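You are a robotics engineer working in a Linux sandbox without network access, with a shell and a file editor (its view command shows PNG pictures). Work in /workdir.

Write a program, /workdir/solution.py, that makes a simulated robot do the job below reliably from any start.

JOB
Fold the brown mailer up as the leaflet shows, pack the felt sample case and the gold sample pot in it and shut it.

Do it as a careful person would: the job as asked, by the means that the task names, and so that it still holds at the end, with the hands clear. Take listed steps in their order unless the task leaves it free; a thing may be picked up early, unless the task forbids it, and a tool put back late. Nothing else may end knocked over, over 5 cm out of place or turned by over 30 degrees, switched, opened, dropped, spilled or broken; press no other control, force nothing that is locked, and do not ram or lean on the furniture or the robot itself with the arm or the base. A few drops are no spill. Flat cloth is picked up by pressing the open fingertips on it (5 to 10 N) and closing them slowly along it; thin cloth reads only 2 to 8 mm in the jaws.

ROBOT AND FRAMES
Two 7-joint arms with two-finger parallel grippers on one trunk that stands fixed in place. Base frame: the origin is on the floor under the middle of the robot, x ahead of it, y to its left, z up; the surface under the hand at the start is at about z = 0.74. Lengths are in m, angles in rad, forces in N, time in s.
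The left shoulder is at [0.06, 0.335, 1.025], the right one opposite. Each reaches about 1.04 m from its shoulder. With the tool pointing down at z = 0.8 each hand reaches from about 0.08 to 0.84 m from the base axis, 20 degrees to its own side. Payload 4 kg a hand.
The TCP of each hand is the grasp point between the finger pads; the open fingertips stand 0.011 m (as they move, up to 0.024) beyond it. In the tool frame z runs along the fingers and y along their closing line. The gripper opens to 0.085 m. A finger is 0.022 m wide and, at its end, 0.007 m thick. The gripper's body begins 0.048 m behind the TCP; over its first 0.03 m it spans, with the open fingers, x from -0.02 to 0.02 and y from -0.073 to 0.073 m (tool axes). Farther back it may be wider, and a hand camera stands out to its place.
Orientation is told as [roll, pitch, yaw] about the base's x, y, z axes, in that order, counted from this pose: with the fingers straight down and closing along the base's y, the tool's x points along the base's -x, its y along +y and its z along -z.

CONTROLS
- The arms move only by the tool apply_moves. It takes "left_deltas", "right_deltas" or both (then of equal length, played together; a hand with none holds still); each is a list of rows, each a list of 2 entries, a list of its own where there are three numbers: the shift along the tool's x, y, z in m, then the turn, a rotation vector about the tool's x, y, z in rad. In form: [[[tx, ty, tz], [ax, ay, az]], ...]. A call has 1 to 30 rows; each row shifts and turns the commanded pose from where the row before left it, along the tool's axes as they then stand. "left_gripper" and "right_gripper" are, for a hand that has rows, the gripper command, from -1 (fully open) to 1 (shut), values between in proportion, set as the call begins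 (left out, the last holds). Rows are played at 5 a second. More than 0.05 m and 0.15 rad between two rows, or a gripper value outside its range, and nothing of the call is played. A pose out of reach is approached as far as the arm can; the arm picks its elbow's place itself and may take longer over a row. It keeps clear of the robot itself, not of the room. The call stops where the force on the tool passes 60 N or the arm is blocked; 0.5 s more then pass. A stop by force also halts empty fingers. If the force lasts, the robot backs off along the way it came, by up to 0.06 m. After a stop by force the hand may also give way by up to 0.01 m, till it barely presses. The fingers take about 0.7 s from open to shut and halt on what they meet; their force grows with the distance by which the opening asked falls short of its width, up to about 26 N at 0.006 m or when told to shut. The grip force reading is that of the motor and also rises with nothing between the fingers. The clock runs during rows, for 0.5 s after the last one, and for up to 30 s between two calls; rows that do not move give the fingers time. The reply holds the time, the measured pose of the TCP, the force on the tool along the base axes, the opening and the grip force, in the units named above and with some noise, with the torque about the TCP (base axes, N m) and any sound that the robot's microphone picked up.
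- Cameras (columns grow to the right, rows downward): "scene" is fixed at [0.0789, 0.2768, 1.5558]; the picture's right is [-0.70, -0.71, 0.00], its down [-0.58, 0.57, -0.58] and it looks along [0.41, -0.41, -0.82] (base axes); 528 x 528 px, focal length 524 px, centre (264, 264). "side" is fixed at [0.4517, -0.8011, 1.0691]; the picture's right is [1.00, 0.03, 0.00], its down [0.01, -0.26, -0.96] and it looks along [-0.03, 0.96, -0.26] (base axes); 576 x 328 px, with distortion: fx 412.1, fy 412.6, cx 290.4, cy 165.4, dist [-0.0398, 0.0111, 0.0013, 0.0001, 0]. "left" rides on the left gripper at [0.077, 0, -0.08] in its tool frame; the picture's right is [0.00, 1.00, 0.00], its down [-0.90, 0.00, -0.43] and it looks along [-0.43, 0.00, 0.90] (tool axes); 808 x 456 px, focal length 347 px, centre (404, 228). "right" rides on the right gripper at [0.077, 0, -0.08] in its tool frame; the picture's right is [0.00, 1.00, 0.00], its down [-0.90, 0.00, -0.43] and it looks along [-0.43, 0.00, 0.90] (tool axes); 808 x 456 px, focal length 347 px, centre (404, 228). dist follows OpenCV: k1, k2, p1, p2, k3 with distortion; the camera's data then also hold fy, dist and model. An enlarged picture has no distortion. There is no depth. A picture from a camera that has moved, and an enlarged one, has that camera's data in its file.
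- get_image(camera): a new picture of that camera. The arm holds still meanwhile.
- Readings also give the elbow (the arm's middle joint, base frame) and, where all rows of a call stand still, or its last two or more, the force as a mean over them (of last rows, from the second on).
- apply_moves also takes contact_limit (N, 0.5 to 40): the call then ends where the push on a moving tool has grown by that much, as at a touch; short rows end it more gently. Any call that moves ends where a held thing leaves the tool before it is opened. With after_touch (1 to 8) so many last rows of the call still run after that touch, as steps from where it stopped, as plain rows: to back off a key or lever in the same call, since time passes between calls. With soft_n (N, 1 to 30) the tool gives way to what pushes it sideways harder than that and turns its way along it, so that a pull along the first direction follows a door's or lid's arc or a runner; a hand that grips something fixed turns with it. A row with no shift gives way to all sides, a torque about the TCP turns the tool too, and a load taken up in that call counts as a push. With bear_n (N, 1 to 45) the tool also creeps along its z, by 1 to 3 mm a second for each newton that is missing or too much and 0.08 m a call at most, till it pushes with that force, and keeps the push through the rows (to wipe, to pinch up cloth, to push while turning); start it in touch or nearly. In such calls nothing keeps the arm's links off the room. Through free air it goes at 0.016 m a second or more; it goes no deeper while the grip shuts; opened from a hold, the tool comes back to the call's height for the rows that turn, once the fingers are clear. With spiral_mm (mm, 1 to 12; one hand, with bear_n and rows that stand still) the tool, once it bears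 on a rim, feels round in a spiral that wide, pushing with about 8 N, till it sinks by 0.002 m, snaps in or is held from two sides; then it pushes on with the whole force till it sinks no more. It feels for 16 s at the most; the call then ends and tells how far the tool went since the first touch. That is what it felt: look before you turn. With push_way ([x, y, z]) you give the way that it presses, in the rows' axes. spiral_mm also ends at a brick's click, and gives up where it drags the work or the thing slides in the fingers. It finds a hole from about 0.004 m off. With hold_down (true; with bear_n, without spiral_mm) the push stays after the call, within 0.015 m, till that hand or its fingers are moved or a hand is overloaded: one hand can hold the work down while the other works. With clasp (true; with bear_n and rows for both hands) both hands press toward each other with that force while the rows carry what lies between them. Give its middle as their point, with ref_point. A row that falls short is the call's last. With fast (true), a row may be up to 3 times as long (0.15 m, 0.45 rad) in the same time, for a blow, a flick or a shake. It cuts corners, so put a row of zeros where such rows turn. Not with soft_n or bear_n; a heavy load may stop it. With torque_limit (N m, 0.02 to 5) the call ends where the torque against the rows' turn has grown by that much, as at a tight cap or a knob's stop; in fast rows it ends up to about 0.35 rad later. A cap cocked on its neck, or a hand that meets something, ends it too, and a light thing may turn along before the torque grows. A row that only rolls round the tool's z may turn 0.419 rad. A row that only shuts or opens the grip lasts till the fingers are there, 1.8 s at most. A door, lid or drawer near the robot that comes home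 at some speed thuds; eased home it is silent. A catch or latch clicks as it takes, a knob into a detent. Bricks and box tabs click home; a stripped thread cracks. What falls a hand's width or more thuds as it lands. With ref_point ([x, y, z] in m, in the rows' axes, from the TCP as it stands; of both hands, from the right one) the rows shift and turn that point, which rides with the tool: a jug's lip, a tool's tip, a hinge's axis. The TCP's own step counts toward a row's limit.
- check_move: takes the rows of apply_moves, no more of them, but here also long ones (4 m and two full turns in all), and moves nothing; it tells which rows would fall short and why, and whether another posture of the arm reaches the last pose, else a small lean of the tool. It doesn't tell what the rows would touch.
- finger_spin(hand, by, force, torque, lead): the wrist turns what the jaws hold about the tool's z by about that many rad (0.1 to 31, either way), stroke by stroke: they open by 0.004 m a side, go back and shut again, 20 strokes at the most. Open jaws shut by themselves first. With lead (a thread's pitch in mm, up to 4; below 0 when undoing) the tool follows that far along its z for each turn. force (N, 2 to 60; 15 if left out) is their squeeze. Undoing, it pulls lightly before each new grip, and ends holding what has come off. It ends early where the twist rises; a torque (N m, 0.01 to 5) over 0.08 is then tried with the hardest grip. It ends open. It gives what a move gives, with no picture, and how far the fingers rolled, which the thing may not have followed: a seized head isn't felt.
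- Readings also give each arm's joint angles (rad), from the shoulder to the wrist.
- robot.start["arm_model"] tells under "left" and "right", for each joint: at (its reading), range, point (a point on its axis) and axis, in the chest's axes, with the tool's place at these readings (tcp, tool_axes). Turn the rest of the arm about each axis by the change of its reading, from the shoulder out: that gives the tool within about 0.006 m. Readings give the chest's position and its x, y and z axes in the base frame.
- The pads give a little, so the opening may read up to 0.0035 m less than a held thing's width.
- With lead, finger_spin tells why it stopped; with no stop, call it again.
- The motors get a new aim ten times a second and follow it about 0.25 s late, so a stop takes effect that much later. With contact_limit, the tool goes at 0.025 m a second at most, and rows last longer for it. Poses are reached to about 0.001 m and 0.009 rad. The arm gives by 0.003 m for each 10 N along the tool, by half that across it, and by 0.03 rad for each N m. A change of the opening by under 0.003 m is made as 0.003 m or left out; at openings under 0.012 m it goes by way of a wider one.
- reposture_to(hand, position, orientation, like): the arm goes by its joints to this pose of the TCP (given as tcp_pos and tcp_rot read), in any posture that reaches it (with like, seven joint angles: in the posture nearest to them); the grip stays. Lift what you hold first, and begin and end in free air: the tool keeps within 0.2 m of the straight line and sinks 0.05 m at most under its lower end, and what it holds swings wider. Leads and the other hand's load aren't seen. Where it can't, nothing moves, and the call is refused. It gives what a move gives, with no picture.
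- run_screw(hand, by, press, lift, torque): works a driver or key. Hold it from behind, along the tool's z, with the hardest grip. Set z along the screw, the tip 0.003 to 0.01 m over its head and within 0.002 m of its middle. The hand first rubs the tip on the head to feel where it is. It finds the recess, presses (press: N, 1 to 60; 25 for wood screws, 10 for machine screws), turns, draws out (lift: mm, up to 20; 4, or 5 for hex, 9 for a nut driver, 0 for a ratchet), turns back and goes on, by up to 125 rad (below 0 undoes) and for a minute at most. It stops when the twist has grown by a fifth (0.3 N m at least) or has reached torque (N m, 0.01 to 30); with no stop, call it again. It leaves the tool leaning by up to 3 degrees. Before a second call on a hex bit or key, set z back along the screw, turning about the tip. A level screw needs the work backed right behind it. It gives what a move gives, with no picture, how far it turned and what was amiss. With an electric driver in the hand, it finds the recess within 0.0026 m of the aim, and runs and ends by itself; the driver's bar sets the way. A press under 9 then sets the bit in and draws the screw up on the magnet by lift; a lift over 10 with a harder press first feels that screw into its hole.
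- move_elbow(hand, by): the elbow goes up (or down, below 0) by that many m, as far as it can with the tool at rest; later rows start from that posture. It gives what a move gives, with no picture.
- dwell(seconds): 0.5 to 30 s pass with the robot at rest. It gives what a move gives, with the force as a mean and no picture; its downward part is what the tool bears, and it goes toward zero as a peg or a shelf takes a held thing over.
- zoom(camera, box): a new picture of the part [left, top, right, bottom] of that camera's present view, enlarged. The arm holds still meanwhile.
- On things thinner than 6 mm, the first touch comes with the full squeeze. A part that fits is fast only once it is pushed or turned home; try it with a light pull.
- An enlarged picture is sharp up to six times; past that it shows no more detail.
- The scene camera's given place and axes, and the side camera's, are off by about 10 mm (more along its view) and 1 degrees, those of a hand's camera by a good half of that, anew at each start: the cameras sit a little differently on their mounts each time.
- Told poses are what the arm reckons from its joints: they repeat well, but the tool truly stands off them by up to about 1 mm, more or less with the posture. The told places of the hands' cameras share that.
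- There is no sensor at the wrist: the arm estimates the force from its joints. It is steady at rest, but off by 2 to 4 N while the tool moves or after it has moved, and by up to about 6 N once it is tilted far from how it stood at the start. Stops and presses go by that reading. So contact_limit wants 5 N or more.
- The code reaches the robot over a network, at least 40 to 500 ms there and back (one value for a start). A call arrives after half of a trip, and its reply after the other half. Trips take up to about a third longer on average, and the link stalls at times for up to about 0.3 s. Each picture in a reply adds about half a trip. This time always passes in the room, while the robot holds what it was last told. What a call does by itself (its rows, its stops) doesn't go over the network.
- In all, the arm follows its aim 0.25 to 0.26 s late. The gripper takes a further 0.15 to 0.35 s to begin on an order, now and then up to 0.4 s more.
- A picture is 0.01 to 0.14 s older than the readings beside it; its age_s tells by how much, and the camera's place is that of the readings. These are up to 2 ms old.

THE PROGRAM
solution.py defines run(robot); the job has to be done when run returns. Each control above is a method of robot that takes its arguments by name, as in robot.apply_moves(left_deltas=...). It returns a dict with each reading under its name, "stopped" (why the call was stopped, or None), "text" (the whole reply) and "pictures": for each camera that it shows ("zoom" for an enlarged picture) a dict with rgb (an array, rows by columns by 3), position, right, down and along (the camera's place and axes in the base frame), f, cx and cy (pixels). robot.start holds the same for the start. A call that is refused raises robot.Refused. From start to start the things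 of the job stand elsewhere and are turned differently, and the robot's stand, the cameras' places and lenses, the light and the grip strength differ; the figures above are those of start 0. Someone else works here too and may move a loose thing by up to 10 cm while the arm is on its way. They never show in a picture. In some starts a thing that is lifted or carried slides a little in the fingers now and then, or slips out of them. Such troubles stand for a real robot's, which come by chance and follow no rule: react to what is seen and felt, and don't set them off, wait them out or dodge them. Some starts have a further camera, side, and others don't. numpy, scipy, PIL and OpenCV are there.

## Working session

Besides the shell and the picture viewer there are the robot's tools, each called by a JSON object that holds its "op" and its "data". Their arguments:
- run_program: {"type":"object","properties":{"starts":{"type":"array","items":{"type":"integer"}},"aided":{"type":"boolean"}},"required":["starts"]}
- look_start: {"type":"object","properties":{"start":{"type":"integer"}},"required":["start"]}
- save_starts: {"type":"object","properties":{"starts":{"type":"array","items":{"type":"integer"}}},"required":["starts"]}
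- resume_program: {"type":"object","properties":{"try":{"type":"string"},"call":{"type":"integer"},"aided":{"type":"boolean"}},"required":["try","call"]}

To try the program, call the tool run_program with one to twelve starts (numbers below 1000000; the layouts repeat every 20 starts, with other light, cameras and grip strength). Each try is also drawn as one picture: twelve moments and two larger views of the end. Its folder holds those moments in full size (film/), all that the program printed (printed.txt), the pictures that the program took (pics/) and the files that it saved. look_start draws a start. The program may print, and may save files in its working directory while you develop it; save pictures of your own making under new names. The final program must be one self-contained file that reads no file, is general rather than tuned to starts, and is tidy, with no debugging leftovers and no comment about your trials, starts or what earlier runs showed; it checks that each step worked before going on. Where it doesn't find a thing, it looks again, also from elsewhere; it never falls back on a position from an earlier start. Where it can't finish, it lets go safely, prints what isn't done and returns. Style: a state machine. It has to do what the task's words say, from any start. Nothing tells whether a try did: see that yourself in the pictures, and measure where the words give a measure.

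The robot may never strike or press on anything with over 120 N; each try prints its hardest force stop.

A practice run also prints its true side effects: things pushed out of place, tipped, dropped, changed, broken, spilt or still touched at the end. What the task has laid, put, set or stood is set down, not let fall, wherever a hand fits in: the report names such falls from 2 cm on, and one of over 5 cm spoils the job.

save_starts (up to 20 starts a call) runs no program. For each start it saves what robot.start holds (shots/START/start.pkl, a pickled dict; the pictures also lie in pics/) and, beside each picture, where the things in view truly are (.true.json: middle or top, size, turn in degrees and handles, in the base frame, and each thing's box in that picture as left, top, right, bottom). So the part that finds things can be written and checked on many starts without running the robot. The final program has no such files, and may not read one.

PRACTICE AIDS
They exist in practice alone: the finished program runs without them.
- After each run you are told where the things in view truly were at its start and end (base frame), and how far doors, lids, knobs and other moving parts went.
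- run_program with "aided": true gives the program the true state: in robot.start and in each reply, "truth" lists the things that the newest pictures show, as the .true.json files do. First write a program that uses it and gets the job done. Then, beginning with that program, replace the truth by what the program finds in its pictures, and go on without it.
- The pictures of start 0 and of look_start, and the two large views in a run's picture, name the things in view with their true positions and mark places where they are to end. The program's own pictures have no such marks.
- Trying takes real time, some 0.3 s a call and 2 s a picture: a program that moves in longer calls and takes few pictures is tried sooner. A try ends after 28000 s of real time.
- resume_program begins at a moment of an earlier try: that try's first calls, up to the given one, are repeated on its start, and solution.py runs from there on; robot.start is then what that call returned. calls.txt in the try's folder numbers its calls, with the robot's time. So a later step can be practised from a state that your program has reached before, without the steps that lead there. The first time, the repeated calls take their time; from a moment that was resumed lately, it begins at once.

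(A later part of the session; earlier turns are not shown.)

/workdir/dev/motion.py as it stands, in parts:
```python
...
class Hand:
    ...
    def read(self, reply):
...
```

```bash
cd /workdir && ls dev && cat dev/motion.py
```

```text
base.py
e1.py
e2.py
e3.py
e4.py
fold.py
geo.py
handpics.py
ik.py
k1.py
k2.py
k3.py
l1.py
l2.py
l3.py
l4.py
l5.py
l6.py
lay.py
lrun.py
lsim.py
motion.py
real.py
rect.py
rect2.py
seat.py
seq.py
t1.py
t2.py
true_poses.npy
wall.py
import re

import cv2
import numpy as np
from scipy.spatial.transform import Rotation

FINGERS_DOWN = np.diag([-1.0, 1.0, -1.0])
OPEN = 85.0
STIFFNESS = 2.1
ROLL = 18.0
ELBOW_IN = [0.8, 0.35, 0.4, 1.93, -0.17, 0.9, -0.32]


class Trouble(Exception):
    """A step did not go as it should."""


def sin(a):
    return np.sin(np.radians(a))


def cos(a):
    return np.cos(np.radians(a))


def turn(vector_deg):
    return Rotation.from_rotvec(np.array(vector_deg, float), degrees=True).as_matrix()


def leaning(lean):
    """The rotation that tips an upright hand's wrist toward +x and +y by these angles."""
    return turn([-lean[1], lean[0], 0])


def tip_length(width):
    """How far the fingertips stand beyond the TCP at this opening."""
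    return np.sqrt(57.5 ** 2 - (37 - (85.4 - width) / 2) ** 2) - 33


def tool_axes(pose):
    """A pose is x, y, z (mm), the bearing of the hand's camera and the hand's lean (degrees)."""
    return leaning(pose[4:6]) @ turn([0, 0, pose[3] + 180]) @ FINGERS_DOWN


class Frame:
    """A level frame on the table: origin (mm, base frame) and heading of its x axis."""

    def __init__(self, x, y, z, yaw):
        self.origin, self.yaw = np.array([x, y, z], float), yaw
        self.axes = turn([0, 0, yaw])

    def world(self, points):
        return self.origin + np.asarray(points, float) @ self.axes.T

    def local(self, points):
        return (np.asarray(points, float) - self.origin) @ self.axes


class Hand:
    """One gripper. Its moves are written for the right hand; the left one mirrors them."""

    def __init__(self, name):
        self.name, self.side = name, 1 if name == "right" else -1
        self.aim = np.array([0, 0, 0, -180.0, 0, 0])
        self.pose, self.force = self.aim.copy(), np.zeros(3)
        self.width = self.opening = OPEN

    def read(self, reply):
        axes = Rotation.from_euler("xyz", reply[self.name + "_tcp_rot"]).as_matrix()
        up = axes[:, 2]
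        lean = up[:2] * np.degrees(np.arctan2(np.hypot(*up[:2]), up[2])) / max(np.hypot(*up[:2]), 1e-9)
        level = leaning(lean).T @ axes
        spin = np.degrees(np.arctan2(level[1, 0], level[0, 0])) - 180
        spin += 360 * round((self.aim[3] - spin) / 360)
        self.pose = np.array([*np.array(reply[self.name + "_tcp_pos"]) * 1000, spin, *lean])
        self.force = np.array(reply[self.name + "_ft_force"])
        self.opening = reply[self.name + "_gripper_width"] * 1000

    def place(self, frame, at, spin, lean=(0, 0), ref=(0, 0, 0), width=None):
        """The pose that puts the point `ref` (from between the fingertips, hand upright) at `at`."""
        flip = np.array([self.side, 1, 1])
        lean = np.array(lean) * flip[:2]
        spin = spin if self.side > 0 else -180 - spin
        reach = np.array(ref) * flip - [0, 0, tip_length(self.width if width is None else width)]
        tcp = frame.world(np.array(at) * flip - leaning(lean) @ reach)
        return np.array([*tcp, spin + frame.yaw, *(frame.axes[:2, :2] @ lean)])

    def shifted(self, x=0, y=0, z=0):
        return self.aim + [x, y, z, 0, 0, 0]

    @staticmethod
    def pushing(pose, force):
        """What to command so that a hand held at this pose pushes with this force (N, base axes)."""
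        axes = tool_axes(pose)
        return pose + [*(axes @ (axes.T @ force / [1.5, 1.5, 2.4])), 0, 0, 0]

    def spun(self, frame, spin):
        pose = self.aim.copy()
        pose[3] = self.place(frame, (0, 0, 0), spin)[3]
        return pose

    def drawn_back(self, by):
        return self.shifted(*(-by * tool_axes(self.aim)[:, 2]))


class Arms:
    """Plays paths of poses as rows and keeps track of what was commanded."""

    def __init__(self, robot):
        self.robot, self.clicks = robot, 0
        self.left, self.right = Hand("left"), Hand("right")
        self.hands = self.left, self.right
        self.take(robot.start if "left_tcp_pos" in robot.start else robot.dwell(seconds=0.5))
        for hand in self.hands:
            hand.aim, hand.width = hand.pose.copy(), min(hand.opening, OPEN)

    def other(self, hand):
        return self.left if hand is self.right else self.right

    def take(self, reply):
        self.reply = reply
        self.clicks += sum(line.count("click") for line in reply["text"].splitlines() if line.startswith("heard"))
        for hand in self.hands:
            hand.read(reply)

    @staticmethod
    def steps(start, poses, step, swing):
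        path = []
        for pose in poses:
            change = pose - start
            angle = Rotation.from_matrix(tool_axes(start).T @ tool_axes(pose)).magnitude()
            angle = max(np.degrees(angle), abs(change[3]) + 0.3 * np.hypot(*change[4:]))
            only_rolls = not change[[0, 1, 2, 4, 5]].any()
            n = int(max(np.linalg.norm(change[:3]) / step, angle / (ROLL if only_rolls else swing))) + 1
            path += [start + change * (i + 1) / n for i in range(n)]
            start = pose
        return path

    def move(self, paths, widths=None, step=45.0, swing=7.5, **options):
        """paths: hand -> pose or poses; widths: hand -> opening, set as the move begins."""
        widths = dict(widths or {})
        paths = {**{hand: hand.aim for hand in widths}, **paths}
        paths = {h: self.steps(h.aim, np.reshape(p, (-1, 6)), step, swing) for h, p in paths.items()}
        count = max(len(path) for path in paths.values())
        for hand, width in widths.items():
            count = max(count, 1 + int(abs(width - hand.width) / 25))
        for path in paths.values():
            path += [path[-1]] * (count - len(path))
        first = 0
        while first < count:
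            call = dict(options)
            for hand, path in paths.items():
                rows = []
                for pose in path[first:first + 30]:
                    axes = tool_axes(hand.aim)
                    rows.append([(axes.T @ (pose - hand.aim)[:3] / 1000).tolist(),
                                 Rotation.from_matrix(axes.T @ tool_axes(pose)).as_rotvec().tolist()])
                    hand.aim = pose
                call[hand.name + "_deltas"] = rows
                if hand in widths:
                    hand.width = widths.pop(hand)
                    call[hand.name + "_gripper"] = float(np.clip(1 - 2 * hand.width / OPEN, -1, 1))
            self.take(self.robot.apply_moves(**call))
            stop, text = self.reply["stopped"], self.reply["text"]
            short = [hand for hand in paths if f"{hand.name} hand out of reach" in text]
            for hand in self.hands if stop else short:
                hand.aim = hand.pose.copy()
            if short and max(np.linalg.norm((h.pose - paths[h][first:first + 30][-1])[:3]) for h in short) > 4 and not stop:
                raise Trouble(f"the {short[0].name} hand does not reach")
            if not stop:
                first += 30
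            elif "left the tool" in stop:
                done = first + int(re.search(r"stopped in row (\d+)", text).group(1)) - 1
                return self.move({h: path[done:] for h, path in paths.items()}, None, step * 1.05, swing * 1.05, **options)
            elif "contact_limit" in options and "passed its limit" not in stop:
                return False
            else:
                raise Trouble(stop)
        return True

    def touch(self, hand, depth=20.0, limit=6.0):
        """Lowers the hand till it touches; tells whether it did."""
        return not self.move({hand: hand.shifted(z=-depth)}, step=3.0, contact_limit=limit)

    def bear(self, hand, force, path=None, **options):
        """Presses straight down with this force, through the path and on after it."""
        way = (tool_axes(hand.aim).T @ [0, 0, -1]).tolist()
        self.move({hand: [hand.aim] * 3 if path is None else path}, bear_n=force, hold_down=True,
                  push_way=way, **options)

    def press_to(self, hand, goal, limit=47.0):
        """Makes up for the arm's give till the hand is at the goal or pushes with the limit."""
        for _ in range(5):
            miss = (goal - hand.pose)[:3]
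            room = (limit - np.linalg.norm(hand.force)) / STIFFNESS
            size = np.linalg.norm(miss)
            if size < 1.2 or room < 1.5:
                break
            self.move({hand: hand.shifted(*(miss * min(1.4, room / size)))}, step=4)
        return np.linalg.norm((goal - hand.pose)[:3])

    def ease_off(self, hand, by=35.0):
        """Takes a pressing hand up into free air, where its readings tell its commanded pose again."""
        self.travel({hand: hand.shifted(z=by)}, step=15)

    def travel(self, paths, widths=None, **options):
        """A move that ends in free air, where the readings tell the commanded pose again."""
        goals = {hand: np.reshape(poses, (-1, 6))[-1] for hand, poses in paths.items()}
        self.move(paths, widths, **options)
        for _ in range(2):
            missed = {hand: goal for hand, goal in goals.items() if np.linalg.norm((hand.pose - goal)[:3]) > 1.8}
            if not missed:
                return True
            for hand in missed:
                hand.aim = hand.pose.copy()
            self.move(missed)
        return all(np.linalg.norm((hand.pose - goal)[:3]) < 4 for hand, goal in goals.items())

    def tuck_elbow(self):
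        """Swings the left elbow inward, which keeps it off the room's wall at that side."""
        self.take(self.robot.reposture_to(hand="left", position=self.reply["left_tcp_pos"],
                                          orientation=self.reply["left_tcp_rot"], like=ELBOW_IN))
        self.left.aim = self.left.pose.copy()

    def raise_elbow(self):
        """Raises the left elbow as far as it goes, which keeps it off that wall where it can't swing in."""
        self.take(self.robot.move_elbow(hand="left", by=0.15))
```

```bash
cd /workdir && cat dev/fold.py
```

```text
# ---------------------------------------------------------------- folding
# The mailer's frame: x along the front wall, y toward the lid, z up from the table (mm).

CARD = 2.8
HALF_X, HALF_Y, WALL, LID = 93.2, 56.5, 59.2, 109.3
FRONT, INWARD, BACK, OUTWARD = -90, -180, -270, -360      # where a hand's camera stands


class Flap:
    """A panel that lies flat beyond a crease: a point of the crease, the way out, its length."""

    def __init__(self, crease, outward, length=0.0):
        self.crease, self.outward, self.length = np.array(crease, float), np.array(outward, float), length

    def point(self, angle, radius, below=CARD / 2):
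        """A point of its underside when it is raised by this angle."""
        out = radius * cos(angle) + below * sin(angle)
        return np.array([*(self.crease + out * self.outward), CARD / 2 + radius * sin(angle) - below * cos(angle)])


class Folder:
    """The moves that fold the mailer."""

    def __init__(self, arms):
        self.arms = arms
        self.frame = None

    def note(self, tag):
        pass

    def at(self, hand, *where, **more):
        return hand.place(self.frame, *where, **more)

    def park(self, spins):
        """Takes hands to their sides of the mailer and rolls them there."""
        paths = {}
        for hand, spin in spins.items():
            spot, near = (self.at(hand, at, spin, width=0) for at in ((200, -60, 150), (115, -75, 160)))
            facing_front = abs(hand.aim[3] - self.at(hand, (0, 0, 0), FRONT)[3]) < 45
            if spin == FRONT:
                paths[hand] = [np.r_[near[:3], hand.aim[3], 0, 0], near]
            elif facing_front:
                paths[hand] = [np.r_[near[:3], hand.aim[3], 0, 0], near, spot]
            else:
                paths[hand] = [np.r_[spot[:3], hand.aim[3], 0, 0], spot]
        self.arms.travel(paths)

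    def hold(self, hand, spot, spin, lean, width, force=32):
        """Presses the blank on the table with the fingertips."""
        above = self.at(hand, (spot[0], spot[1] + 0.3 * min(lean[1], 0) * 4, 95), spin, lean, width=width)
        self.arms.travel({hand: [above, self.at(hand, (*spot, 16), spin, lean, width=width)]}, {hand: width})
        self.arms.touch(hand, 25)
        self.arms.bear(hand, force)

    def hold_base(self, hand, spot=(28, -10), lean=(12, -3)):
        self.hold(hand, spot, FRONT, lean, 0)

    def slide(self, frames, spots):
        """Both hands press a fingertip on the blank and take it along through these frames."""
        def pose(hand, frame, z):
            level = Frame(*frame.world((*spots[hand], 0)), -90)
            return hand.place(level, (0, 0, z), OUTWARD, (6, 0), width=0)
        hands = self.arms.hands
        self.arms.travel({h: [pose(h, self.frame, z) for z in (110, 14)] for h in hands}, {h: 0 for h in hands})
        heights = {}
        for hand in hands:
            self.arms.touch(hand)
            heights[hand] = hand.pose[2] - pose(hand, self.frame, 0)[2]
        self.arms.move({h: pose(h, self.frame, heights[h] - 5) for h in hands}, step=5)
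        self.arms.move({h: [pose(h, frame, heights[h] - 5) for frame in frames] for h in hands}, step=14)
        self.note("slid")
        self.arms.travel({h: [h.shifted(z=12), h.shifted(z=110)] for h in hands})

    def lift(self, hand, flap, spin, width, lean):
        """Presses a finger pad against the flap's edge and swings the edge off the table."""
        def pose(a, radius):
            return self.at(hand, flap.point(a, radius), spin, lean * flap.outward, (*(width / 2 * flap.outward), 0), width=width)
        for push in (9.5, 12, 14.5):
            start = pose(0, flap.length + 7)
            self.arms.travel({hand: [start + [0, 0, z, 0, 0, 0] for z in (75, 12)]}, {hand: width})
            touched = self.arms.touch(hand, 16)
            level = np.array([0, 0, hand.aim[2] - 0.5 - start[2] if touched else -1.5, 0, 0, 0])
            arc = [pose(a, flap.length - push * min(1, 0.5 + a / 16)) + level for a in (0, 2, 5, 8, 14, *np.linspace(22, 68, 6))]
            self.arms.move({hand: [start + level] + arc}, step=7)
            self.note("lifted")
            lifted = np.linalg.norm((hand.pose - hand.aim)[:3]) > 3.2
            self.arms.move({hand: [pose(a, flap.length + 8) for a in (60, 45)]}, step=20)
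            if lifted:
                return
        raise Trouble("a flap does not come off the table")

    def crease(self, hand, pose, start):
        """Pushes a wall nearly flat on the base, so that it springs back to upright."""
        self.arms.move({hand: [pose(a) for a in (*range(start, 151, 15), 163)]}, step=12)
        self.arms.press_to(hand, pose(163))
        self.note("creased")
        self.arms.move({hand: [pose(a) for a in (140, 115, 90, 70)]}, step=20)

    def loosen_front(self, hand):
        self.lift(hand, Flap((28, -HALF_Y), (0, -1), 58.6), OUTWARD, OPEN, 4)
        self.arms.move({hand: hand.shifted(z=45)})

    def fork(self, hand, flap, spin, grip):
        """Brings one finger under a flap that stands ajar, sets the flap upright and pinches it."""
        def pose(out, z):
            return self.at(hand, (*(flap.crease + out * flap.outward), z), spin, 12 * flap.outward, (*(30 * flap.outward), 0), width=60)
        self.arms.move({hand: [pose(flap.length + 9, 45), pose(flap.length + 4, 6)]}, {hand: 60})
        self.arms.move({hand: [pose(flap.length - 13, 14), pose(flap.length - 24, 20)]}, step=8)
        self.arms.move({hand: grip}, {hand: 0}, step=5)
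        self.note("pinched")

    def swing_lid(self, hand, holder):
        tuck = Flap((20, HALF_Y + WALL + LID), (0, 1), 52.5)
        self.lift(hand, tuck, OUTWARD, OPEN, 4)

        def grip(back, tip, pull=0):
            root = Flap((20, HALF_Y), (0, 1)).point(back, WALL + LID + pull, 0)
            return self.at(hand, root + [0, 22 * cos(back + tip), 22 * sin(back + tip)], OUTWARD,
                           (0, 90 - back - tip), width=CARD)
        self.fork(hand, tuck, OUTWARD, grip(0, 78))
        self.arms.ease_off(holder, 45)
        self.arms.move({holder: self.at(holder, (185, 0, 40), OUTWARD, (14, 0), width=50)}, {holder: 50})
        self.hold(holder, (185, 0), OUTWARD, (14, 0), 50)
        self.arms.move({hand: [grip(b, 78 - 0.8 * b, min(b / 15, 3)) for b in range(10, 131, 10)]}, step=25)
        self.note("swung")
        self.arms.move({hand: [grip(b, 0.6 * (85 - b), 0) for b in (115, 100, 80, 64)]}, step=25)
        self.arms.move({}, {hand: 40})
        self.arms.move({hand: hand.drawn_back(60)})
        self.note("let go")

    def back_wall(self, hand):
        def pose(at, lean):
            return self.at(hand, at, BACK, (0, lean), (0, -11, 0), width=0)
        flap = Flap((-10, HALF_Y), (0, 1))
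        self.arms.move({hand: [pose((60, 200, 260), 10), pose((0, 170, 100), 25), pose((-10, 135, 36), 30)]}, {hand: 0})
        self.note("behind")
        self.crease(hand, lambda a: pose(flap.point(a, 48), np.interp(a, (90, 150), (28, 10))), 60)
        self.arms.travel({hand: [pose((0, 130, 60), 25), pose((215, 125, 120), 10), self.at(hand, (225, 0, 150), BACK, width=0)]})

    def front_wall(self, hand):
        def pose(at):
            return self.at(hand, at, OUTWARD, (10, -6), (0, 6.7, 0), width=0)
        flap = Flap((32, -HALF_Y), (0, -1), 58.6)
        self.arms.travel({hand: [pose((60, -132, 95)), pose((32, -128, 8))]}, {hand: 0})
        self.note("behind")
        self.arms.move({hand: pose((32, -108, 8))}, step=12)
        self.crease(hand, lambda a: pose(flap.point(a, 48)), 30)
        self.arms.travel({hand: pose((32, -100, 95))})

    def sweep_ear(self, hand, way, spin, low, angles, outward, backward):
        """Sweeps an ear inward, pushing low and sliding upward, so that its wall does not tip over."""
        self.arms.move({hand: [
            self.at(hand, (90 + 38 * cos(a), way * (HALF_Y - 38 * sin(a)), low + np.interp(a, (0, 120), (0, 12))), spin,
                    (np.interp(a, angles, outward), np.interp(a, angles, backward)), width=0)
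            for a in range(-75, 121, 15)]}, step=15)
        self.note("ear")

    def back_ear(self, hand):
        def pose(at, lean):
            return self.at(hand, at, OUTWARD, lean, width=0)
        self.arms.travel({hand: [pose((150, -70, 95), (15, 0)), pose((165, 10, 50), (30, 0)), pose((152, 112, 16), (30, 14)),
                                 pose((98, 116, 11), (12, 24))]}, {hand: 0})
        self.sweep_ear(hand, 1, OUTWARD, 11, (-75, -40, -15, 10, 45, 90), (10, 16, 27, 32, 34, 36), (24, 24, 16, 4, -10, -22))
        self.arms.move({hand: [pose((100, 10, 23), (36, -22)), pose((160, -20, 70), (10, -10))]})

    def front_ear(self, hand):
        def pose(at, lean):
            return self.at(hand, at, BACK, lean, width=0)
        self.arms.travel({hand: [pose((160, -60, 95), (8, -10)), pose((110, -118, 95), (6, -6)), pose((94, -114, 9), (6, -8))]}, {hand: 0})
        self.sweep_ear(hand, -1, BACK, 7, (-45, 0, 90), (6, 12, 22), (-8, -10, -16))
        self.arms.move({hand: [pose((100, -12, 19), (20, -16)), pose((160, -20, 70), (8, -12))]})

    def raise_side(self, hand):
        """Pulls the outer wall up by the inner one, then clamps the narrow top strip and breaks its crease."""
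        outer, inner = Flap((HALF_X, -12), (1, 0)), Flap((159.1, -12), (1, 0), 57.2)

        def grip(angle, radius, up, lean=0, inward=0):
            at = outer.point(angle, radius, 0) + up * np.array([sin(lean), 0, cos(lean)]) - [inward, 0, 0]
            return self.at(hand, at, BACK, (lean, np.interp(angle, (0, 45), (-4, -10))), width=CARD)
        self.lift(hand, inner, BACK, OPEN, 4)
        self.fork(hand, inner, BACK, grip(0, 66, 27))
        self.arms.move({hand: [grip(a, 66, 27 - a / 45, max(0, a - 60) * 0.6) for a in range(15, 91, 15)]}, step=15)
        self.note("raised")
        self.arms.move({hand: grip(90, 66, 25, 18, 9)}, {hand: 8}, step=4)
        self.arms.move({hand: [grip(90, 66, 9, 18, 6), grip(90, 59.1, 2.5, 6, 3.5)]}, step=6)
        self.arms.move({hand: [grip(90, 59.1, 2.5, 4)] * 4}, {hand: 0})
        self.note("regrip")
        self.arms.move({hand: [grip(a, 59.1, 2.5, -0.15 * (90 - a)) for a in range(78, 17, -12)]}, step=10)
        self.note("bent")
        self.arms.move({hand: [hand.aim] * 2 + [grip(50, 59.1, 25), grip(55, 59.1, 75)]}, {hand: 40}, step=20)

    def roll_side(self, hand):
        """The inner finger rolls the inner wall over and down while the outer one backs the outer wall."""
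        self.arms.move({hand: self.at(hand, (205, -12, 115), BACK, (18, 0), width=48)}, {hand: 48})
        for inner, outer in (((186, 62), (231, 44)), ((150, 72), (193, 52)), ((112, 82), (154, 60)), ((78, 73), (120, 49)),
                             ((58, 66), (99, 42)), ((57, 56), (96, 42)), ((60, 38), (95.5, 34)), ((62, 22), (95.5, 22)),
                             ((72, 25), (95.5, 25)), ((82, 29), (95.5, 29))):
            self.astride(hand, inner, outer)
            self.note("roll")

    def astride(self, hand, inner, outer):
        """Puts one fingertip inside the side wall and one outside it, each at its (x, z)."""
        gap = np.subtract(outer, inner)
        width, (x, z) = np.hypot(*gap), np.add(inner, outer) / 2
        lean = np.degrees(np.arctan2(-gap[1], gap[0]))
        tilt = min(0, -24 + 0.45 * lean + 0.2 * max(x - 90, 0))
        self.arms.move({hand: self.at(hand, (x, -19, z), BACK, (lean, tilt), width=width)}, {hand: width}, step=10)

    def seat_tabs(self, hand, helper):
        """One hand keeps the inner wall upright while the other presses the wall's top till the tabs click."""
        def press(x, z):
            return self.at(helper, (-x, 28, z), FRONT, (np.interp(x, (-20, 70), (20, PRESS_LEAN)), -14), (7, 0, -1), width=0)

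        def cage(width, shut=False, out=0):
            self.arms.move({hand: [self.at(hand, (89.8 + out, -19, 29), BACK, (0, -24), width=width)] * 3}, {hand: 0 if shut else width})
        self.arms.clicks = 0
        cage(9.6, True)
        self.note("shut")
        cage(14, out=1.5)
        self.arms.ease_off(helper, 45)
        self.arms.travel({helper: [press(-20, 75), press(25, 84), press(65, 78), press(PRESS_X, 73)]})
        self.arms.touch(helper, 14)
        for force in (22, 27, 32, 37, 37):
            latched = self.arms.clicks
            self.arms.bear(helper, 27 if latched else force)
            self.note("press")
            cage(9.6, True)
            self.note("shut")
            cage(14, out=1.5)
            self.note("open")
            if latched:
                break
        cage(9.6, True)
        self.arms.ease_off(helper, 10)
        self.arms.travel({helper: [press(65, 76), press(25, 84), press(-20, 100)]})
        self.unclamp(hand)
        self.note("free")

    def clamp(self, hand):
        """Holds the tray by a side wall."""
        def pose(x, z):
            return self.at(hand, (x, -16 - 0.5 * (z - 24), z), BACK, (0, -26), width=9.6)
        self.arms.travel({hand: [pose(130, 100), pose(89.8, 85), pose(89.8, 24)]}, {hand: 34}, step=25)
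        self.arms.move({hand: [hand.aim] * 3}, {hand: 0})

    def carry(self, hand, goal):
        """Takes the clamped tray to another place."""
        self.frame = goal
        self.arms.move({hand: self.at(hand, (89.8, -16, 24), BACK, (0, -26), width=9.6)}, step=12, swing=3)

    def unclamp(self, hand):
        self.arms.move({}, {hand: 30})
        self.arms.travel({hand: [hand.drawn_back(70), self.at(hand, (160, -55, 120), BACK, (5, -15), width=0)]})

    def fold_wing(self, hand):
        """Sweeps a wing flat against the upright lid, so that it springs back to square."""
        def pose(angle, radius=38, up=0, push=0):
            lean = np.interp(angle, (0, 60, 110, 150), (28, 36, 36, 26)), np.interp(angle, (0, 45, 90, 150), (12, 4, -12, -20))
            z = np.interp(angle, (45, 130), (100, 116)) + up
            return self.at(hand, (82.1 + radius * cos(angle), HALF_Y + 2 + push - radius * sin(angle), z), BACK, lean, width=0)
        self.arms.travel({hand: [pose(10, 125, 40), pose(-30, 100), pose(-50, 50)]}, {hand: 0})
        self.note("behind")
        self.arms.move({hand: [pose(a) for a in range(-45, 151, 15)] + [pose(165, 40, 0, WING_PUSH)]}, step=14)
        self.note("flat")
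        self.arms.move({hand: [pose(135, 42), pose(105, 46), pose(80, 62), pose(50, 130, 30)]}, step=20)
        self.note("wing")

    def fold_tuck(self, hand):
        """Pinches the tuck flap and bends it forward while the lid gives way backward."""
        def pose(back, lean, radius=16, width=CARD):
            at = (35, HALF_Y + 2 + LID * sin(back) - radius * sin(lean), 60.6 + LID * cos(back) + radius * cos(lean))
            return self.at(hand, at, OUTWARD, (0, -lean), width=width)
        self.arms.travel({hand: [pose(0, 8, 85, 60) + [*self.frame.axes[:, 0] * 150, 0, 0, 0], pose(0, 8, 85, 60), pose(0, 8, 16, 60)]}, {hand: 60})
        self.arms.move({hand: [pose(2, 8)] * 4}, {hand: 0})
        self.note("pinched")
        self.arms.move({hand: [pose(t * TUCK_BACK, 8 + t * (TUCK_LEAN - 8)) for t in np.linspace(0.2, 1, 5)]}, step=12)
        self.note("tuck")
        self.arms.move({hand: [pose(22, 46), pose(8, 36)]}, step=20)
        self.arms.move({}, {hand: 40})
        self.arms.move({hand: [hand.drawn_back(30), pose(4, 15, 85, 40)]})
        self.note("tuck rest")

    def back_stop(self, hand):
        """Sets the fingertips against the back wall, so that the tray can't slide away."""
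        def pose(x, y, z):
            return self.at(hand, (x, y, z), BACK, (50, 12), (0, -11, 0), width=0)
        self.arms.travel({hand: [pose(170, 20, 110), pose(150, 85, 50), pose(10, 75, 48), pose(2, 59, 48)]}, {hand: 0}, step=30)

    def shut_lid(self, hand):
        """The front finger folds the tuck flap in and draws it down; the rear one follows on the lid."""
        def pose(angle, radius, lean=0):
            at = 0, HALF_Y - radius * cos(angle), 60.6 + radius * sin(angle)
            return self.at(hand, at, OUTWARD, (0, lean), (0, -31, 0), width=62)
        self.arms.travel({hand: [pose(94, 205), pose(97, 160)]}, {hand: 62})
        for angle, radius, lean in ((88, 134, 0), (76, 124, 0), (57, 124, 0), (45, 122, 0), (33, 112, 0), (25, TUCK_IN, 0)):
            self.arms.move({hand: pose(angle, radius, lean)}, step=8)
            self.note("closing")
        stop = self.arms.other(hand)
        self.arms.press_to(hand, pose(25, TUCK_IN) + (stop.pose - stop.aim) * [1, 1, 0, 0, 0, 0], 14)
        self.note("bent")
        more = hand.aim - pose(25, TUCK_IN)
        for angle, radius, lean in ((17, TUCK_IN, -4), (9, TUCK_IN, -8), (3, TUCK_IN + 1, -12)):
            self.arms.move({hand: pose(angle, radius, lean) + more}, step=8)
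            self.note("closing")

        def rear(y, z):
            return self.at(hand, (0, y, z), OUTWARD, (0, -11), (0, OPEN / 2, 0), width=OPEN)
        self.arms.move({hand: [rear(12, 76)] * 2}, {hand: OPEN})
        self.note("opened")
        self.arms.move({hand: [rear(8, 68), rear(4, 60)]}, step=4)
        self.note("pressed")
        self.arms.move({hand: [rear(4, 66)]}, step=2)
        self.note("easing")
        self.arms.move({hand: [rear(4, 75), rear(4, 140)]}, step=10)
        self.note("let go")


WING_PUSH, TUCK_BACK, TUCK_LEAN, TUCK_IN = 24, 34, 64, 104
PRESS_LEAN, PRESS_X = 50, 88.5
```

```bash
cd /workdir && cat dev/seq.py dev/real.py dev/t2.py dev/t1.py
```

```text
def between(a,b,n=8): return [Frame(*(a.origin+(b.origin-a.origin)*t),a.yaw+(b.yaw-a.yaw)*t) for t in np.linspace(0,1,n+1)[1:]]
def slide_to(f,locate,goal,spots):
    f.frame=locate()
    for _ in range(4):
        if np.linalg.norm(f.frame.origin-goal.origin)<15 and abs(f.frame.yaw-goal.yaw)<4: return
        far=Frame(*(goal.origin+GAIN*(goal.origin-f.frame.origin)),goal.yaw+2*GAIN*(goal.yaw-f.frame.yaw))
        f.slide(between(f.frame,far,4),spots); f.frame=locate()
def phase1(f,A,L,R,locate,xt,y):
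    f.frame=Frame(xt+60,y,740,-90); f.park({L:OUTWARD,R:OUTWARD})
    slide_to(f,locate,Frame(xt,y,740,-90),{L:(-120,10),R:(120,10)})
    A.travel({L:f.at(L,(150,60,130),OUTWARD,(15,0)),R:f.at(R,(150,-60,130),OUTWARD,(0,0))})
    f.hold(L,(5,80),OUTWARD,(20,0),OPEN); f.frame=locate(); f.loosen_front(R)
    A.travel({R:[f.at(R,(90,-60,110),OUTWARD,(0,0)),f.at(R,(90,220,110),OUTWARD,(0,0))]})
    f.swing_lid(R,L); f.back_wall(R); f.note('back')
    A.ease_off(L,45); f.park({L:OUTWARD,R:OUTWARD})
def phase2(f,A,L,R,locate,xw,y):
    slide_to(f,locate,Frame(xw,y,740,-90),{L:(-180,-15),R:(180,-15)})
    f.park({R:OUTWARD}); f.park({L:FRONT}); A.raise_elbow()
    f.hold_base(L,(50,21),(14,-17)); f.frame=locate(); f.front_wall(R); f.note('front')
    A.ease_off(L); f.hold_base(L,HOLD,HLEAN); f.frame=locate()
    f.back_ear(R); f.front_ear(R); f.note('ears')
def phase3(f,A,L,R,locate):
    f.frame=locate(); f.raise_side(R); f.roll_side(R); f.seat_tabs(R,L)
def phase4(f,A,L,R,locate):
    f.park({R:BACK}); f.park({L:BACK}); A.tuck_elbow(); f.park({L:OUTWARD}); f.park({R:FRONT}); f.frame=locate(); f.hold_base(R,HOLD,HLEAN); f.frame=locate()
    f.back_ear(L); f.front_ear(L); f.note('ears')
    f.frame=locate(); f.raise_side(L); f.roll_side(L); f.seat_tabs(L,R)
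GAIN=0.05 if 'Local' in globals() else 0.25
HOLD,HLEAN=(25,-10),(12,-3)


# ---- development helpers
from PIL import Image
from scipy.optimize import least_squares
SHORT={'front wall':'front','back wall':'back','lid':'lid','tuck flap':'tuck'}
for _s in('left','right'):
    for _k,_v in {'front ear':'fe','back ear':'be','lid wing':'wing','outer wall':'out','wall top':'top','inner wall':'in'}.items(): SHORT[_s+' '+_k]=_s[0]+_v
class Spy:
    def __init__(s,robot): s.r=robot; s.start=robot.start; s.Refused=robot.Refused; s.n=0; s.elb=0
    def __getattr__(s,k):
        def call(**a):
            q=getattr(s.r,k)(**a); s.n+=1
            if 'left_elbow' in q: s.elb=max(s.elb,q['left_elbow'][1]*1000)
            if k in('apply_moves','reposture_to','dwell'):
                for l in q['text'].split('\n'):
                    if l.strip() and not l.startswith(('time','left_','right_','chest','left joints','right joints')) and 'as much as was asked' not in l and 'stops so far' not in l: print('  #',s.n,l[:200])
            return q
        return call
class Dev:
    def __init__(s,robot):
        s.robot=Spy(robot); s.arms=Arms(s.robot); s.imgs=[]; s.yaw=None; s.at=np.array([430,0,800.]); s.cams=['side' if 'side' in robot.start.get('pictures',{'side':0}) else 'scene']; s.half=170
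        s.campics={}
        for h in s.arms.hands:
            est=-180-h.side*np.degrees(2.44-s.arms.reply[h.name+'_joint angles'][6]); h.aim[3]+=360*round((est-h.aim[3])/360); h.pose[3]=h.aim[3]
    def cam(s,name):
        if name not in s.campics: s.campics[name]=s.robot.get_image(camera=name)['pictures'][name]
        return s.campics[name]
    def pic(s,name,tag=''):
        if name in('left','right'): q=s.robot.get_image(camera=name); im=q['pictures'][name]['rgb']
        else:
            c=s.cam(name); d=s.at/1000-c['position']; z=d@c['along']; u=d@c['right']/z*c['f']+c['cx']; v=d@c['down']/z*c['f']+c['cy']; h=s.half/1000/z*c['f']; H,W=c['rgb'].shape[:2]
            q=s.robot.zoom(camera=name,box=[max(0,int(u-h*1.25)),max(0,int(v-h)),min(W-1,int(u+h*1.25)),min(H-1,int(v+h))]); im=q['pictures']['zoom']['rgb']
        im=cv2.resize(im,(420,int(420*im.shape[0]/im.shape[1])),interpolation=cv2.INTER_AREA); im=np.clip(im*(130/np.median(im)),0,255).astype('uint8')
        cv2.putText(im,tag,(4,16),0,0.55,(255,0,0),2); s.imgs.append(im)
        return {t['name'].replace('brown mailer ',''):t for t in q.get('truth',[])}
    def note(s,tag):
        T={}
        for c in s.cams: T.update(s.pic(c,tag))
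        s.T=T; b=T.get('brown mailer',{})
        print(f'{tag:9s} #{s.robot.n} t{s.arms.reply["time"]:.0f}',b.get('centre'),b.get('yaw'),b.get('tilt'),' '.join(f'{SHORT[k]}{t["now"]:.0f}' for k,t in sorted(T.items()) if k in SHORT and abs(t['now'])>2),
              *[f'{h.name[0].upper()}{h.force.round().astype(int).tolist()}w{h.opening:.0f}e{(h.pose-h.aim)[:3].round().astype(int).tolist()}'.replace(' ','') for h in s.arms.hands],f'E{s.robot.elb:.0f}'); s.robot.elb=0
    def frame(s):
        T={}
        for c in {*s.cams,'scene'}:
            T.update({t['name'].replace('brown mailer ',''):t for t in s.robot.get_image(camera=c).get('truth',[])})
        b=T['brown mailer']; K={'front wall':(0,-56.5),'back wall':(0,56.5),'left outer wall':(-93.2,0),'right outer wall':(93.2,0)}
        for k,sg in(('left',-1),('right',1)):
            if abs(T.get(k+' outer wall',{}).get('now',9))<1: K[k+' wall top']=(sg*152.3,0); K[k+' inner wall']=(sg*159.1,0)
        def f(p):
            F=Frame(p[0],p[1],0,p[2]); e=[F.world([*v,0])[:2]-np.array(T[k]['pivot'][:2])*1000 for k,v in K.items() if k in T]
            return np.concatenate(e+[p[:2]-np.array(b['centre'][:2])*1000,[p[2]-b['yaw']]])
        p=least_squares(f,[b['centre'][0]*1000,b['centre'][1]*1000,b['yaw']]).x; print('frame',p.round(1)); s.at=np.array([p[0]+30,p[1],830]); s.T=T
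        return Frame(p[0],p[1],740,p[2])
    def sheet(s,name='sheet.png',cols=4):
        if not s.imgs: return
        H=max(i.shape[0] for i in s.imgs); f=[np.pad(i,((0,H-i.shape[0]),(0,0),(0,0))) for i in s.imgs]; f+=[f[0]*0]*(-len(f)%cols)
        Image.fromarray(np.vstack([np.hstack(f[i:i+cols]) for i in range(0,len(f),cols)])).save(name); s.imgs=[]
def run(robot):
    d=Dev(robot); f=Folder(d.arms); f.note=d.note
    try: trial(d,f,d.arms,*d.arms.hands)
    except Trouble as e: print('TROUBLE',e); d.note('trouble')
    finally: d.sheet()
def trial(d,f,A,L,R):
    d.half=130; loc=d.frame
    f.frame=loc(); f.raise_side(L); f.roll_side(L); f.seat_tabs(L,R); d.sheet('s1.png')
    d.half=150
    f.park({R:BACK}); f.frame=loc(); f.clamp(L); f.carry(L,Frame(465,-55,740,-90)); f.frame=loc(); f.fold_wing(R)
    f.clamp(R); f.unclamp(L); f.frame=loc(); f.fold_wing(L); f.unclamp(R); f.clamp(L); f.frame=loc()
    f.park({R:OUTWARD}); f.fold_tuck(R); d.sheet('s2.png')
    A.travel({R:f.at(R,(150,-20,260),OUTWARD)}); f.unclamp(L); f.frame=loc(); f.back_stop(L); f.note('stop'); f.shut_lid(R)
    d.robot.dwell(seconds=5); f.note('later')
def trial(d,f,A,L,R):
    d.half=200; F=d.frame(); pot=np.array(d.T['gold sample pot']['centre'])*1000
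    even=F.origin[1]>-35; f.precrease=lambda h:(h.side>0)==even; print('precrease right',even)
    y=max(-55,pot[1]+(295 if 330<pot[0]<520 else 250))
    phase1(f,A,L,R,d.frame,345,y); d.sheet('s1.png')
    d.half=130
    phase2(f,A,L,R,d.frame,455,y); d.sheet('s2.png')
    phase3(f,A,L,R,d.frame); d.sheet('s3.png')
    phase4(f,A,L,R,d.frame)
```

```bash
cd /workdir && cat dev/motion.py dev/fold.py dev/seq.py dev/real.py dev/t2.py > solution.py && python3 -c "import ast;ast.parse(open('solution.py').read())" && echo ok
```

```text
ok
```

{"op": "resume_program", "data": {"try": "032_start14", "call": 211, "aided": true}}

```text
start 14: the program ran to its end; ended at 446 s after 98 calls; force stops 0; side effects: assay box flap is still touched; assay box left side is still touched; assay box left inner is still touched; picture: runs/034_start14/film.png
truly, at the start (base frame, m): brown mailer middle [0.466, -0.018, 0.741], turned -97.0 degrees; felt sample case middle [0.491, 0.345, 0.748], turned 49.0 degrees; brown mailer inside top [0.47, -0.018, 0.743], turned -97.0 degrees; gold sample pot middle [0.426, -0.306, 0.748], turned 153.0 degrees; brown mailer left inner wall middle [0.488, 0.169, 0.741], turned to 0.0 degrees (shut 90.0, open 0.0); brown mailer left wall top middle [0.484, 0.137, 0.741], turned to 0.0 degrees (shut 90.0, open 0.0); brown mailer left outer wall middle [0.481, 0.105, 0.741], turned to -0.0 degrees (shut 90.0, open 0.0); brown mailer left back ear middle [0.564, 0.087, 0.741], turned to 0.0 degrees (shut 90.0, open 0.0); brown mailer left front ear middle [0.396, 0.106, 0.741], turned to -0.0 degrees (shut 90.0, open 0.0); brown mailer left lid wing middle [0.649, 0.066, 0.741], turned to 0.0 degrees (shut 90.0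, open 0.0); brown mailer right inner wall middle [0.445, -0.205, 0.741], turned to 0.0 degrees (shut 90.0, open 0.0); brown mailer right wall top middle [0.448, -0.172, 0.741], turned to 0.0 degrees (shut 90.0, open 0.0); brown mailer back wall middle [0.552, -0.028, 0.741], turned to -0.0 degrees (shut 90.0, open 0.0); brown mailer right outer wall middle [0.452, -0.14, 0.741], turned to -0.0 degrees (shut 90.0, open 0.0); brown mailer right back ear middle [0.537, -0.141, 0.741], turned to 0.0 degrees (shut 90.0, open 0.0); brown mailer front wall middle [0.381, -0.008, 0.741], turned to 0.0 degrees (shut 90.0, open 0.0)
truly, at the end (base frame, m): brown mailer middle [0.468, -0.053, 0.742], turned -89.0 degrees; felt sample case middle [0.491, 0.345, 0.748], turned 49.0 degrees; brown mailer inside top [0.472, -0.053, 0.743], turned -89.0 degrees; gold sample pot middle [0.426, -0.306, 0.748], turned 153.0 degrees; brown mailer left front ear middle [0.435, 0.036, 0.77], turned to 89.5 degrees (shut 90.0, open 0.0); brown mailer left inner wall middle [0.467, 0.033, 0.771], turned to 89.0 degrees (shut 90.0, open 0.0); brown mailer left outer wall middle [0.467, 0.04, 0.771], turned to 89.8 degrees (shut 90.0, open 0.0); brown mailer left wall top middle [0.467, 0.037, 0.801], turned to 91.5 degrees (shut 90.0, open 0.0); brown mailer tuck flap middle [0.554, -0.052, 0.915], turned to 80.3 degrees (shut 90.0, open 0.0); brown mailer left back ear middle [0.501, 0.037, 0.772], turned to 89.5 degrees (shut 90.0, open 0.0); brown mailer right lid wing middle [0.535, -0.134, 0.86], turned to 91.7 degrees (shut 90.0, open 0.0); brown mailer lid middle [0.553, -0.052, 0.85], turned to -19.7 degrees (shut 90.0, open 0.0); brown mailer front wall middle [0.412, -0.054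, 0.771], turned to 89.5 degrees (shut 90.0, open 0.0); brown mailer left lid wing middle [0.532, 0.029, 0.86], turned to 91.9 degrees (shut 90.0, open 0.0); brown mailer back wall middle [0.527, -0.052, 0.771], turned to 85.2 degrees (shut 90.0, open 0.0); brown mailer right wall top middle [0.47, -0.144, 0.801], turned to 78.6 degrees (shut 90.0, open 0.0)
truly, parts that move: brown mailer left inner wall turns from 90 (shut) to 0 (open) degrees: 0 at the start, -12.6 to 108.5 on the way, 89 at the end; brown mailer left wall top turns from 90 (shut) to 0 (open) degrees: 0 at the start, -3.5 to 97.9 on the way, 91.5 at the end; brown mailer left outer wall turns from 90 (shut) to 0 (open) degrees: -0 at the start, -0.1 to 90.4 on the way, 89.8 at the end; brown mailer left back ear turns from 90 (shut) to 0 (open) degrees: 0 at the start, 0 to 90 on the way, 89.5 at the end; brown mailer left front ear turns from 90 (shut) to 0 (open) degrees: -0 at the start, -0 to 90 on the way, 89.5 at the end; brown mailer left lid wing turns from 90 (shut) to 0 (open) degrees: 0 at the start, -1 to 172 on the way, 91.9 at the end; brown mailer right inner wall turns from 90 (shut) to 0 (open) degrees: 0 at the start, 0 to 100.6 on the way, 100.6 at the end; brown mailer right wall top turns from 90 (shut) to 0 (open) degrees: 0 at the start, 0 to 81 on the way, 78.6 at the end
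 #44 t359 [0.47, -0.015, 0.741] -97.0 0 back87 front87 lbe90 lfe90 lin108 lout90 ltop72 rbe90 rfe90 rin98 rout90 rtop81 L[0,2,3]w9e[0,1,0] R[-4,-3,30]w0e[0,0,0] E65
  # 49 heard: click, click
press     #51 t368 [0.469, -0.016, 0.747] -98.0 4 back89 front89 lbe90 lfe90 lin88 lout90 ltop91 rin98 rtop81 tuck4 L[2,1,0]w14e[0,1,-1] R[-6,-2,22]w0e[2,3,0] E66
shut      #53 t370 [0.47, -0.016, 0.742] -97.0 1 back89 front89 lbe90 lfe90 lin86 lout90 ltop95 rin98 rtop81 tuck4 L[2,5,0]w10e[0,1,0] R[-7,-9,29]w0e[2,0,0] E67
open      #55 t372 [0.47, -0.015, 0.748] -97.0 4 back89 front89 lbe90 lfe90 lin86 lout90 ltop95 rin98 rtop81 tuck4 L[2,3,-1]w14e[0,1,-1] R[-4,-3,27]w0e[3,4,0] E67
free      #64 t383 [0.471, -0.017, 0.741] -97.0 0 back89 front89 ltop93 rbe90 rfe90 rin98 rout90 rtop81 tuck4 L[-1,0,1]w30e[-1,0,0] R[0,-1,-1]w0e[-1,0,-1] E133
frame [471.  -16.7 -96.8]
frame [465.4 -54.5 -89.7]
behind    #72 t400 [0.465, -0.055, 0.742] -90.0 0 back89 front89 lbe90 lfe90 lin87 lout90 ltop93 rbe90 rtop81 L[1,1,1]w10e[0,0,0] R[-1,-2,1]w0e[0,0,-1] E133
flat      #74 t404 [0.47, -0.053, 0.744] -88.0 1 front89 lbe90 lfe90 lin87 lout90 ltop93 lid-14 rbe90 rin99 rwing172 rtop80 tuck4 L[4,1,0]w10e[2,2,0] R[-3,-1,1]w0e[-3,1,-2] E9
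wing      #76 t407 [0.466, -0.055, 0.742] -89.0 0 back89 front89 lbe90 lfe90 lin87 lout90 ltop93 rfe90 rwing92 rtop80 L[0,0,0]w10e[0,0,0] R[-1,-1,0]w0e[0,0,0] E12
frame [466.4 -53.7 -89.6]
behind    #83 t419 [0.466, -0.054, 0.742] -90.0 0 back89 front89 lbe90 ltop92 rbe90 rfe90 rin100 rwing92 rout90 rtop80 L[1,1,0]w0e[-1,0,0] R[0,0,0]w10e[-1,1,-1] E163
flat      #85 t424 [0.471, -0.056, 0.744] -92.0 1 front90 lbe90 lwing172 ltop91 lid-14 rbe90 rfe90 rin100 rwing92 rout90 rtop80 tuck4 L[-4,2,-1]w0e[-3,0,0] R[2,-5,2]w10e[1,0,-1] E132
wing      #87 t427 [0.466, -0.054, 0.742] -90.0 0 back89 front90 lfe90 lwing92 ltop91 rbe90 rfe90 rin100 rwing92 rout90 rtop80 L[0,2,1]w0e[-1,0,0] R[-1,-2,0]w10e[0,1,-1] E213
frame [466.6 -54.3 -89.6]
pinched   #96 t442 [0.467, -0.054, 0.742] -89.0 0 back89 front90 lbe90 lfe90 lin89 lwing92 lout90 ltop92 rwing92 rtop79 tuck9 L[1,1,0]w10e[-1,-1,0] R[-1,-1,-1]w3e[0,1,-1] E213
  # 97 right hand out of reach, approached as far as the arm can: row 9 (row 9: the arm would meet the other arm; short by 0.004 m and 0.052 rad)
TROUBLE the right hand does not reach
trouble   #98 t445 [0.468, -0.053, 0.742] -89.0 0 back85 front90 lbe90 lfe90 lin89 lwing92 lout90 ltop92 lid-20 rwing92 rtop79 tuck80 L[4,1,0]w10e[0,0,0] R[0,0,6]w3e[0,0,0] E32
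```

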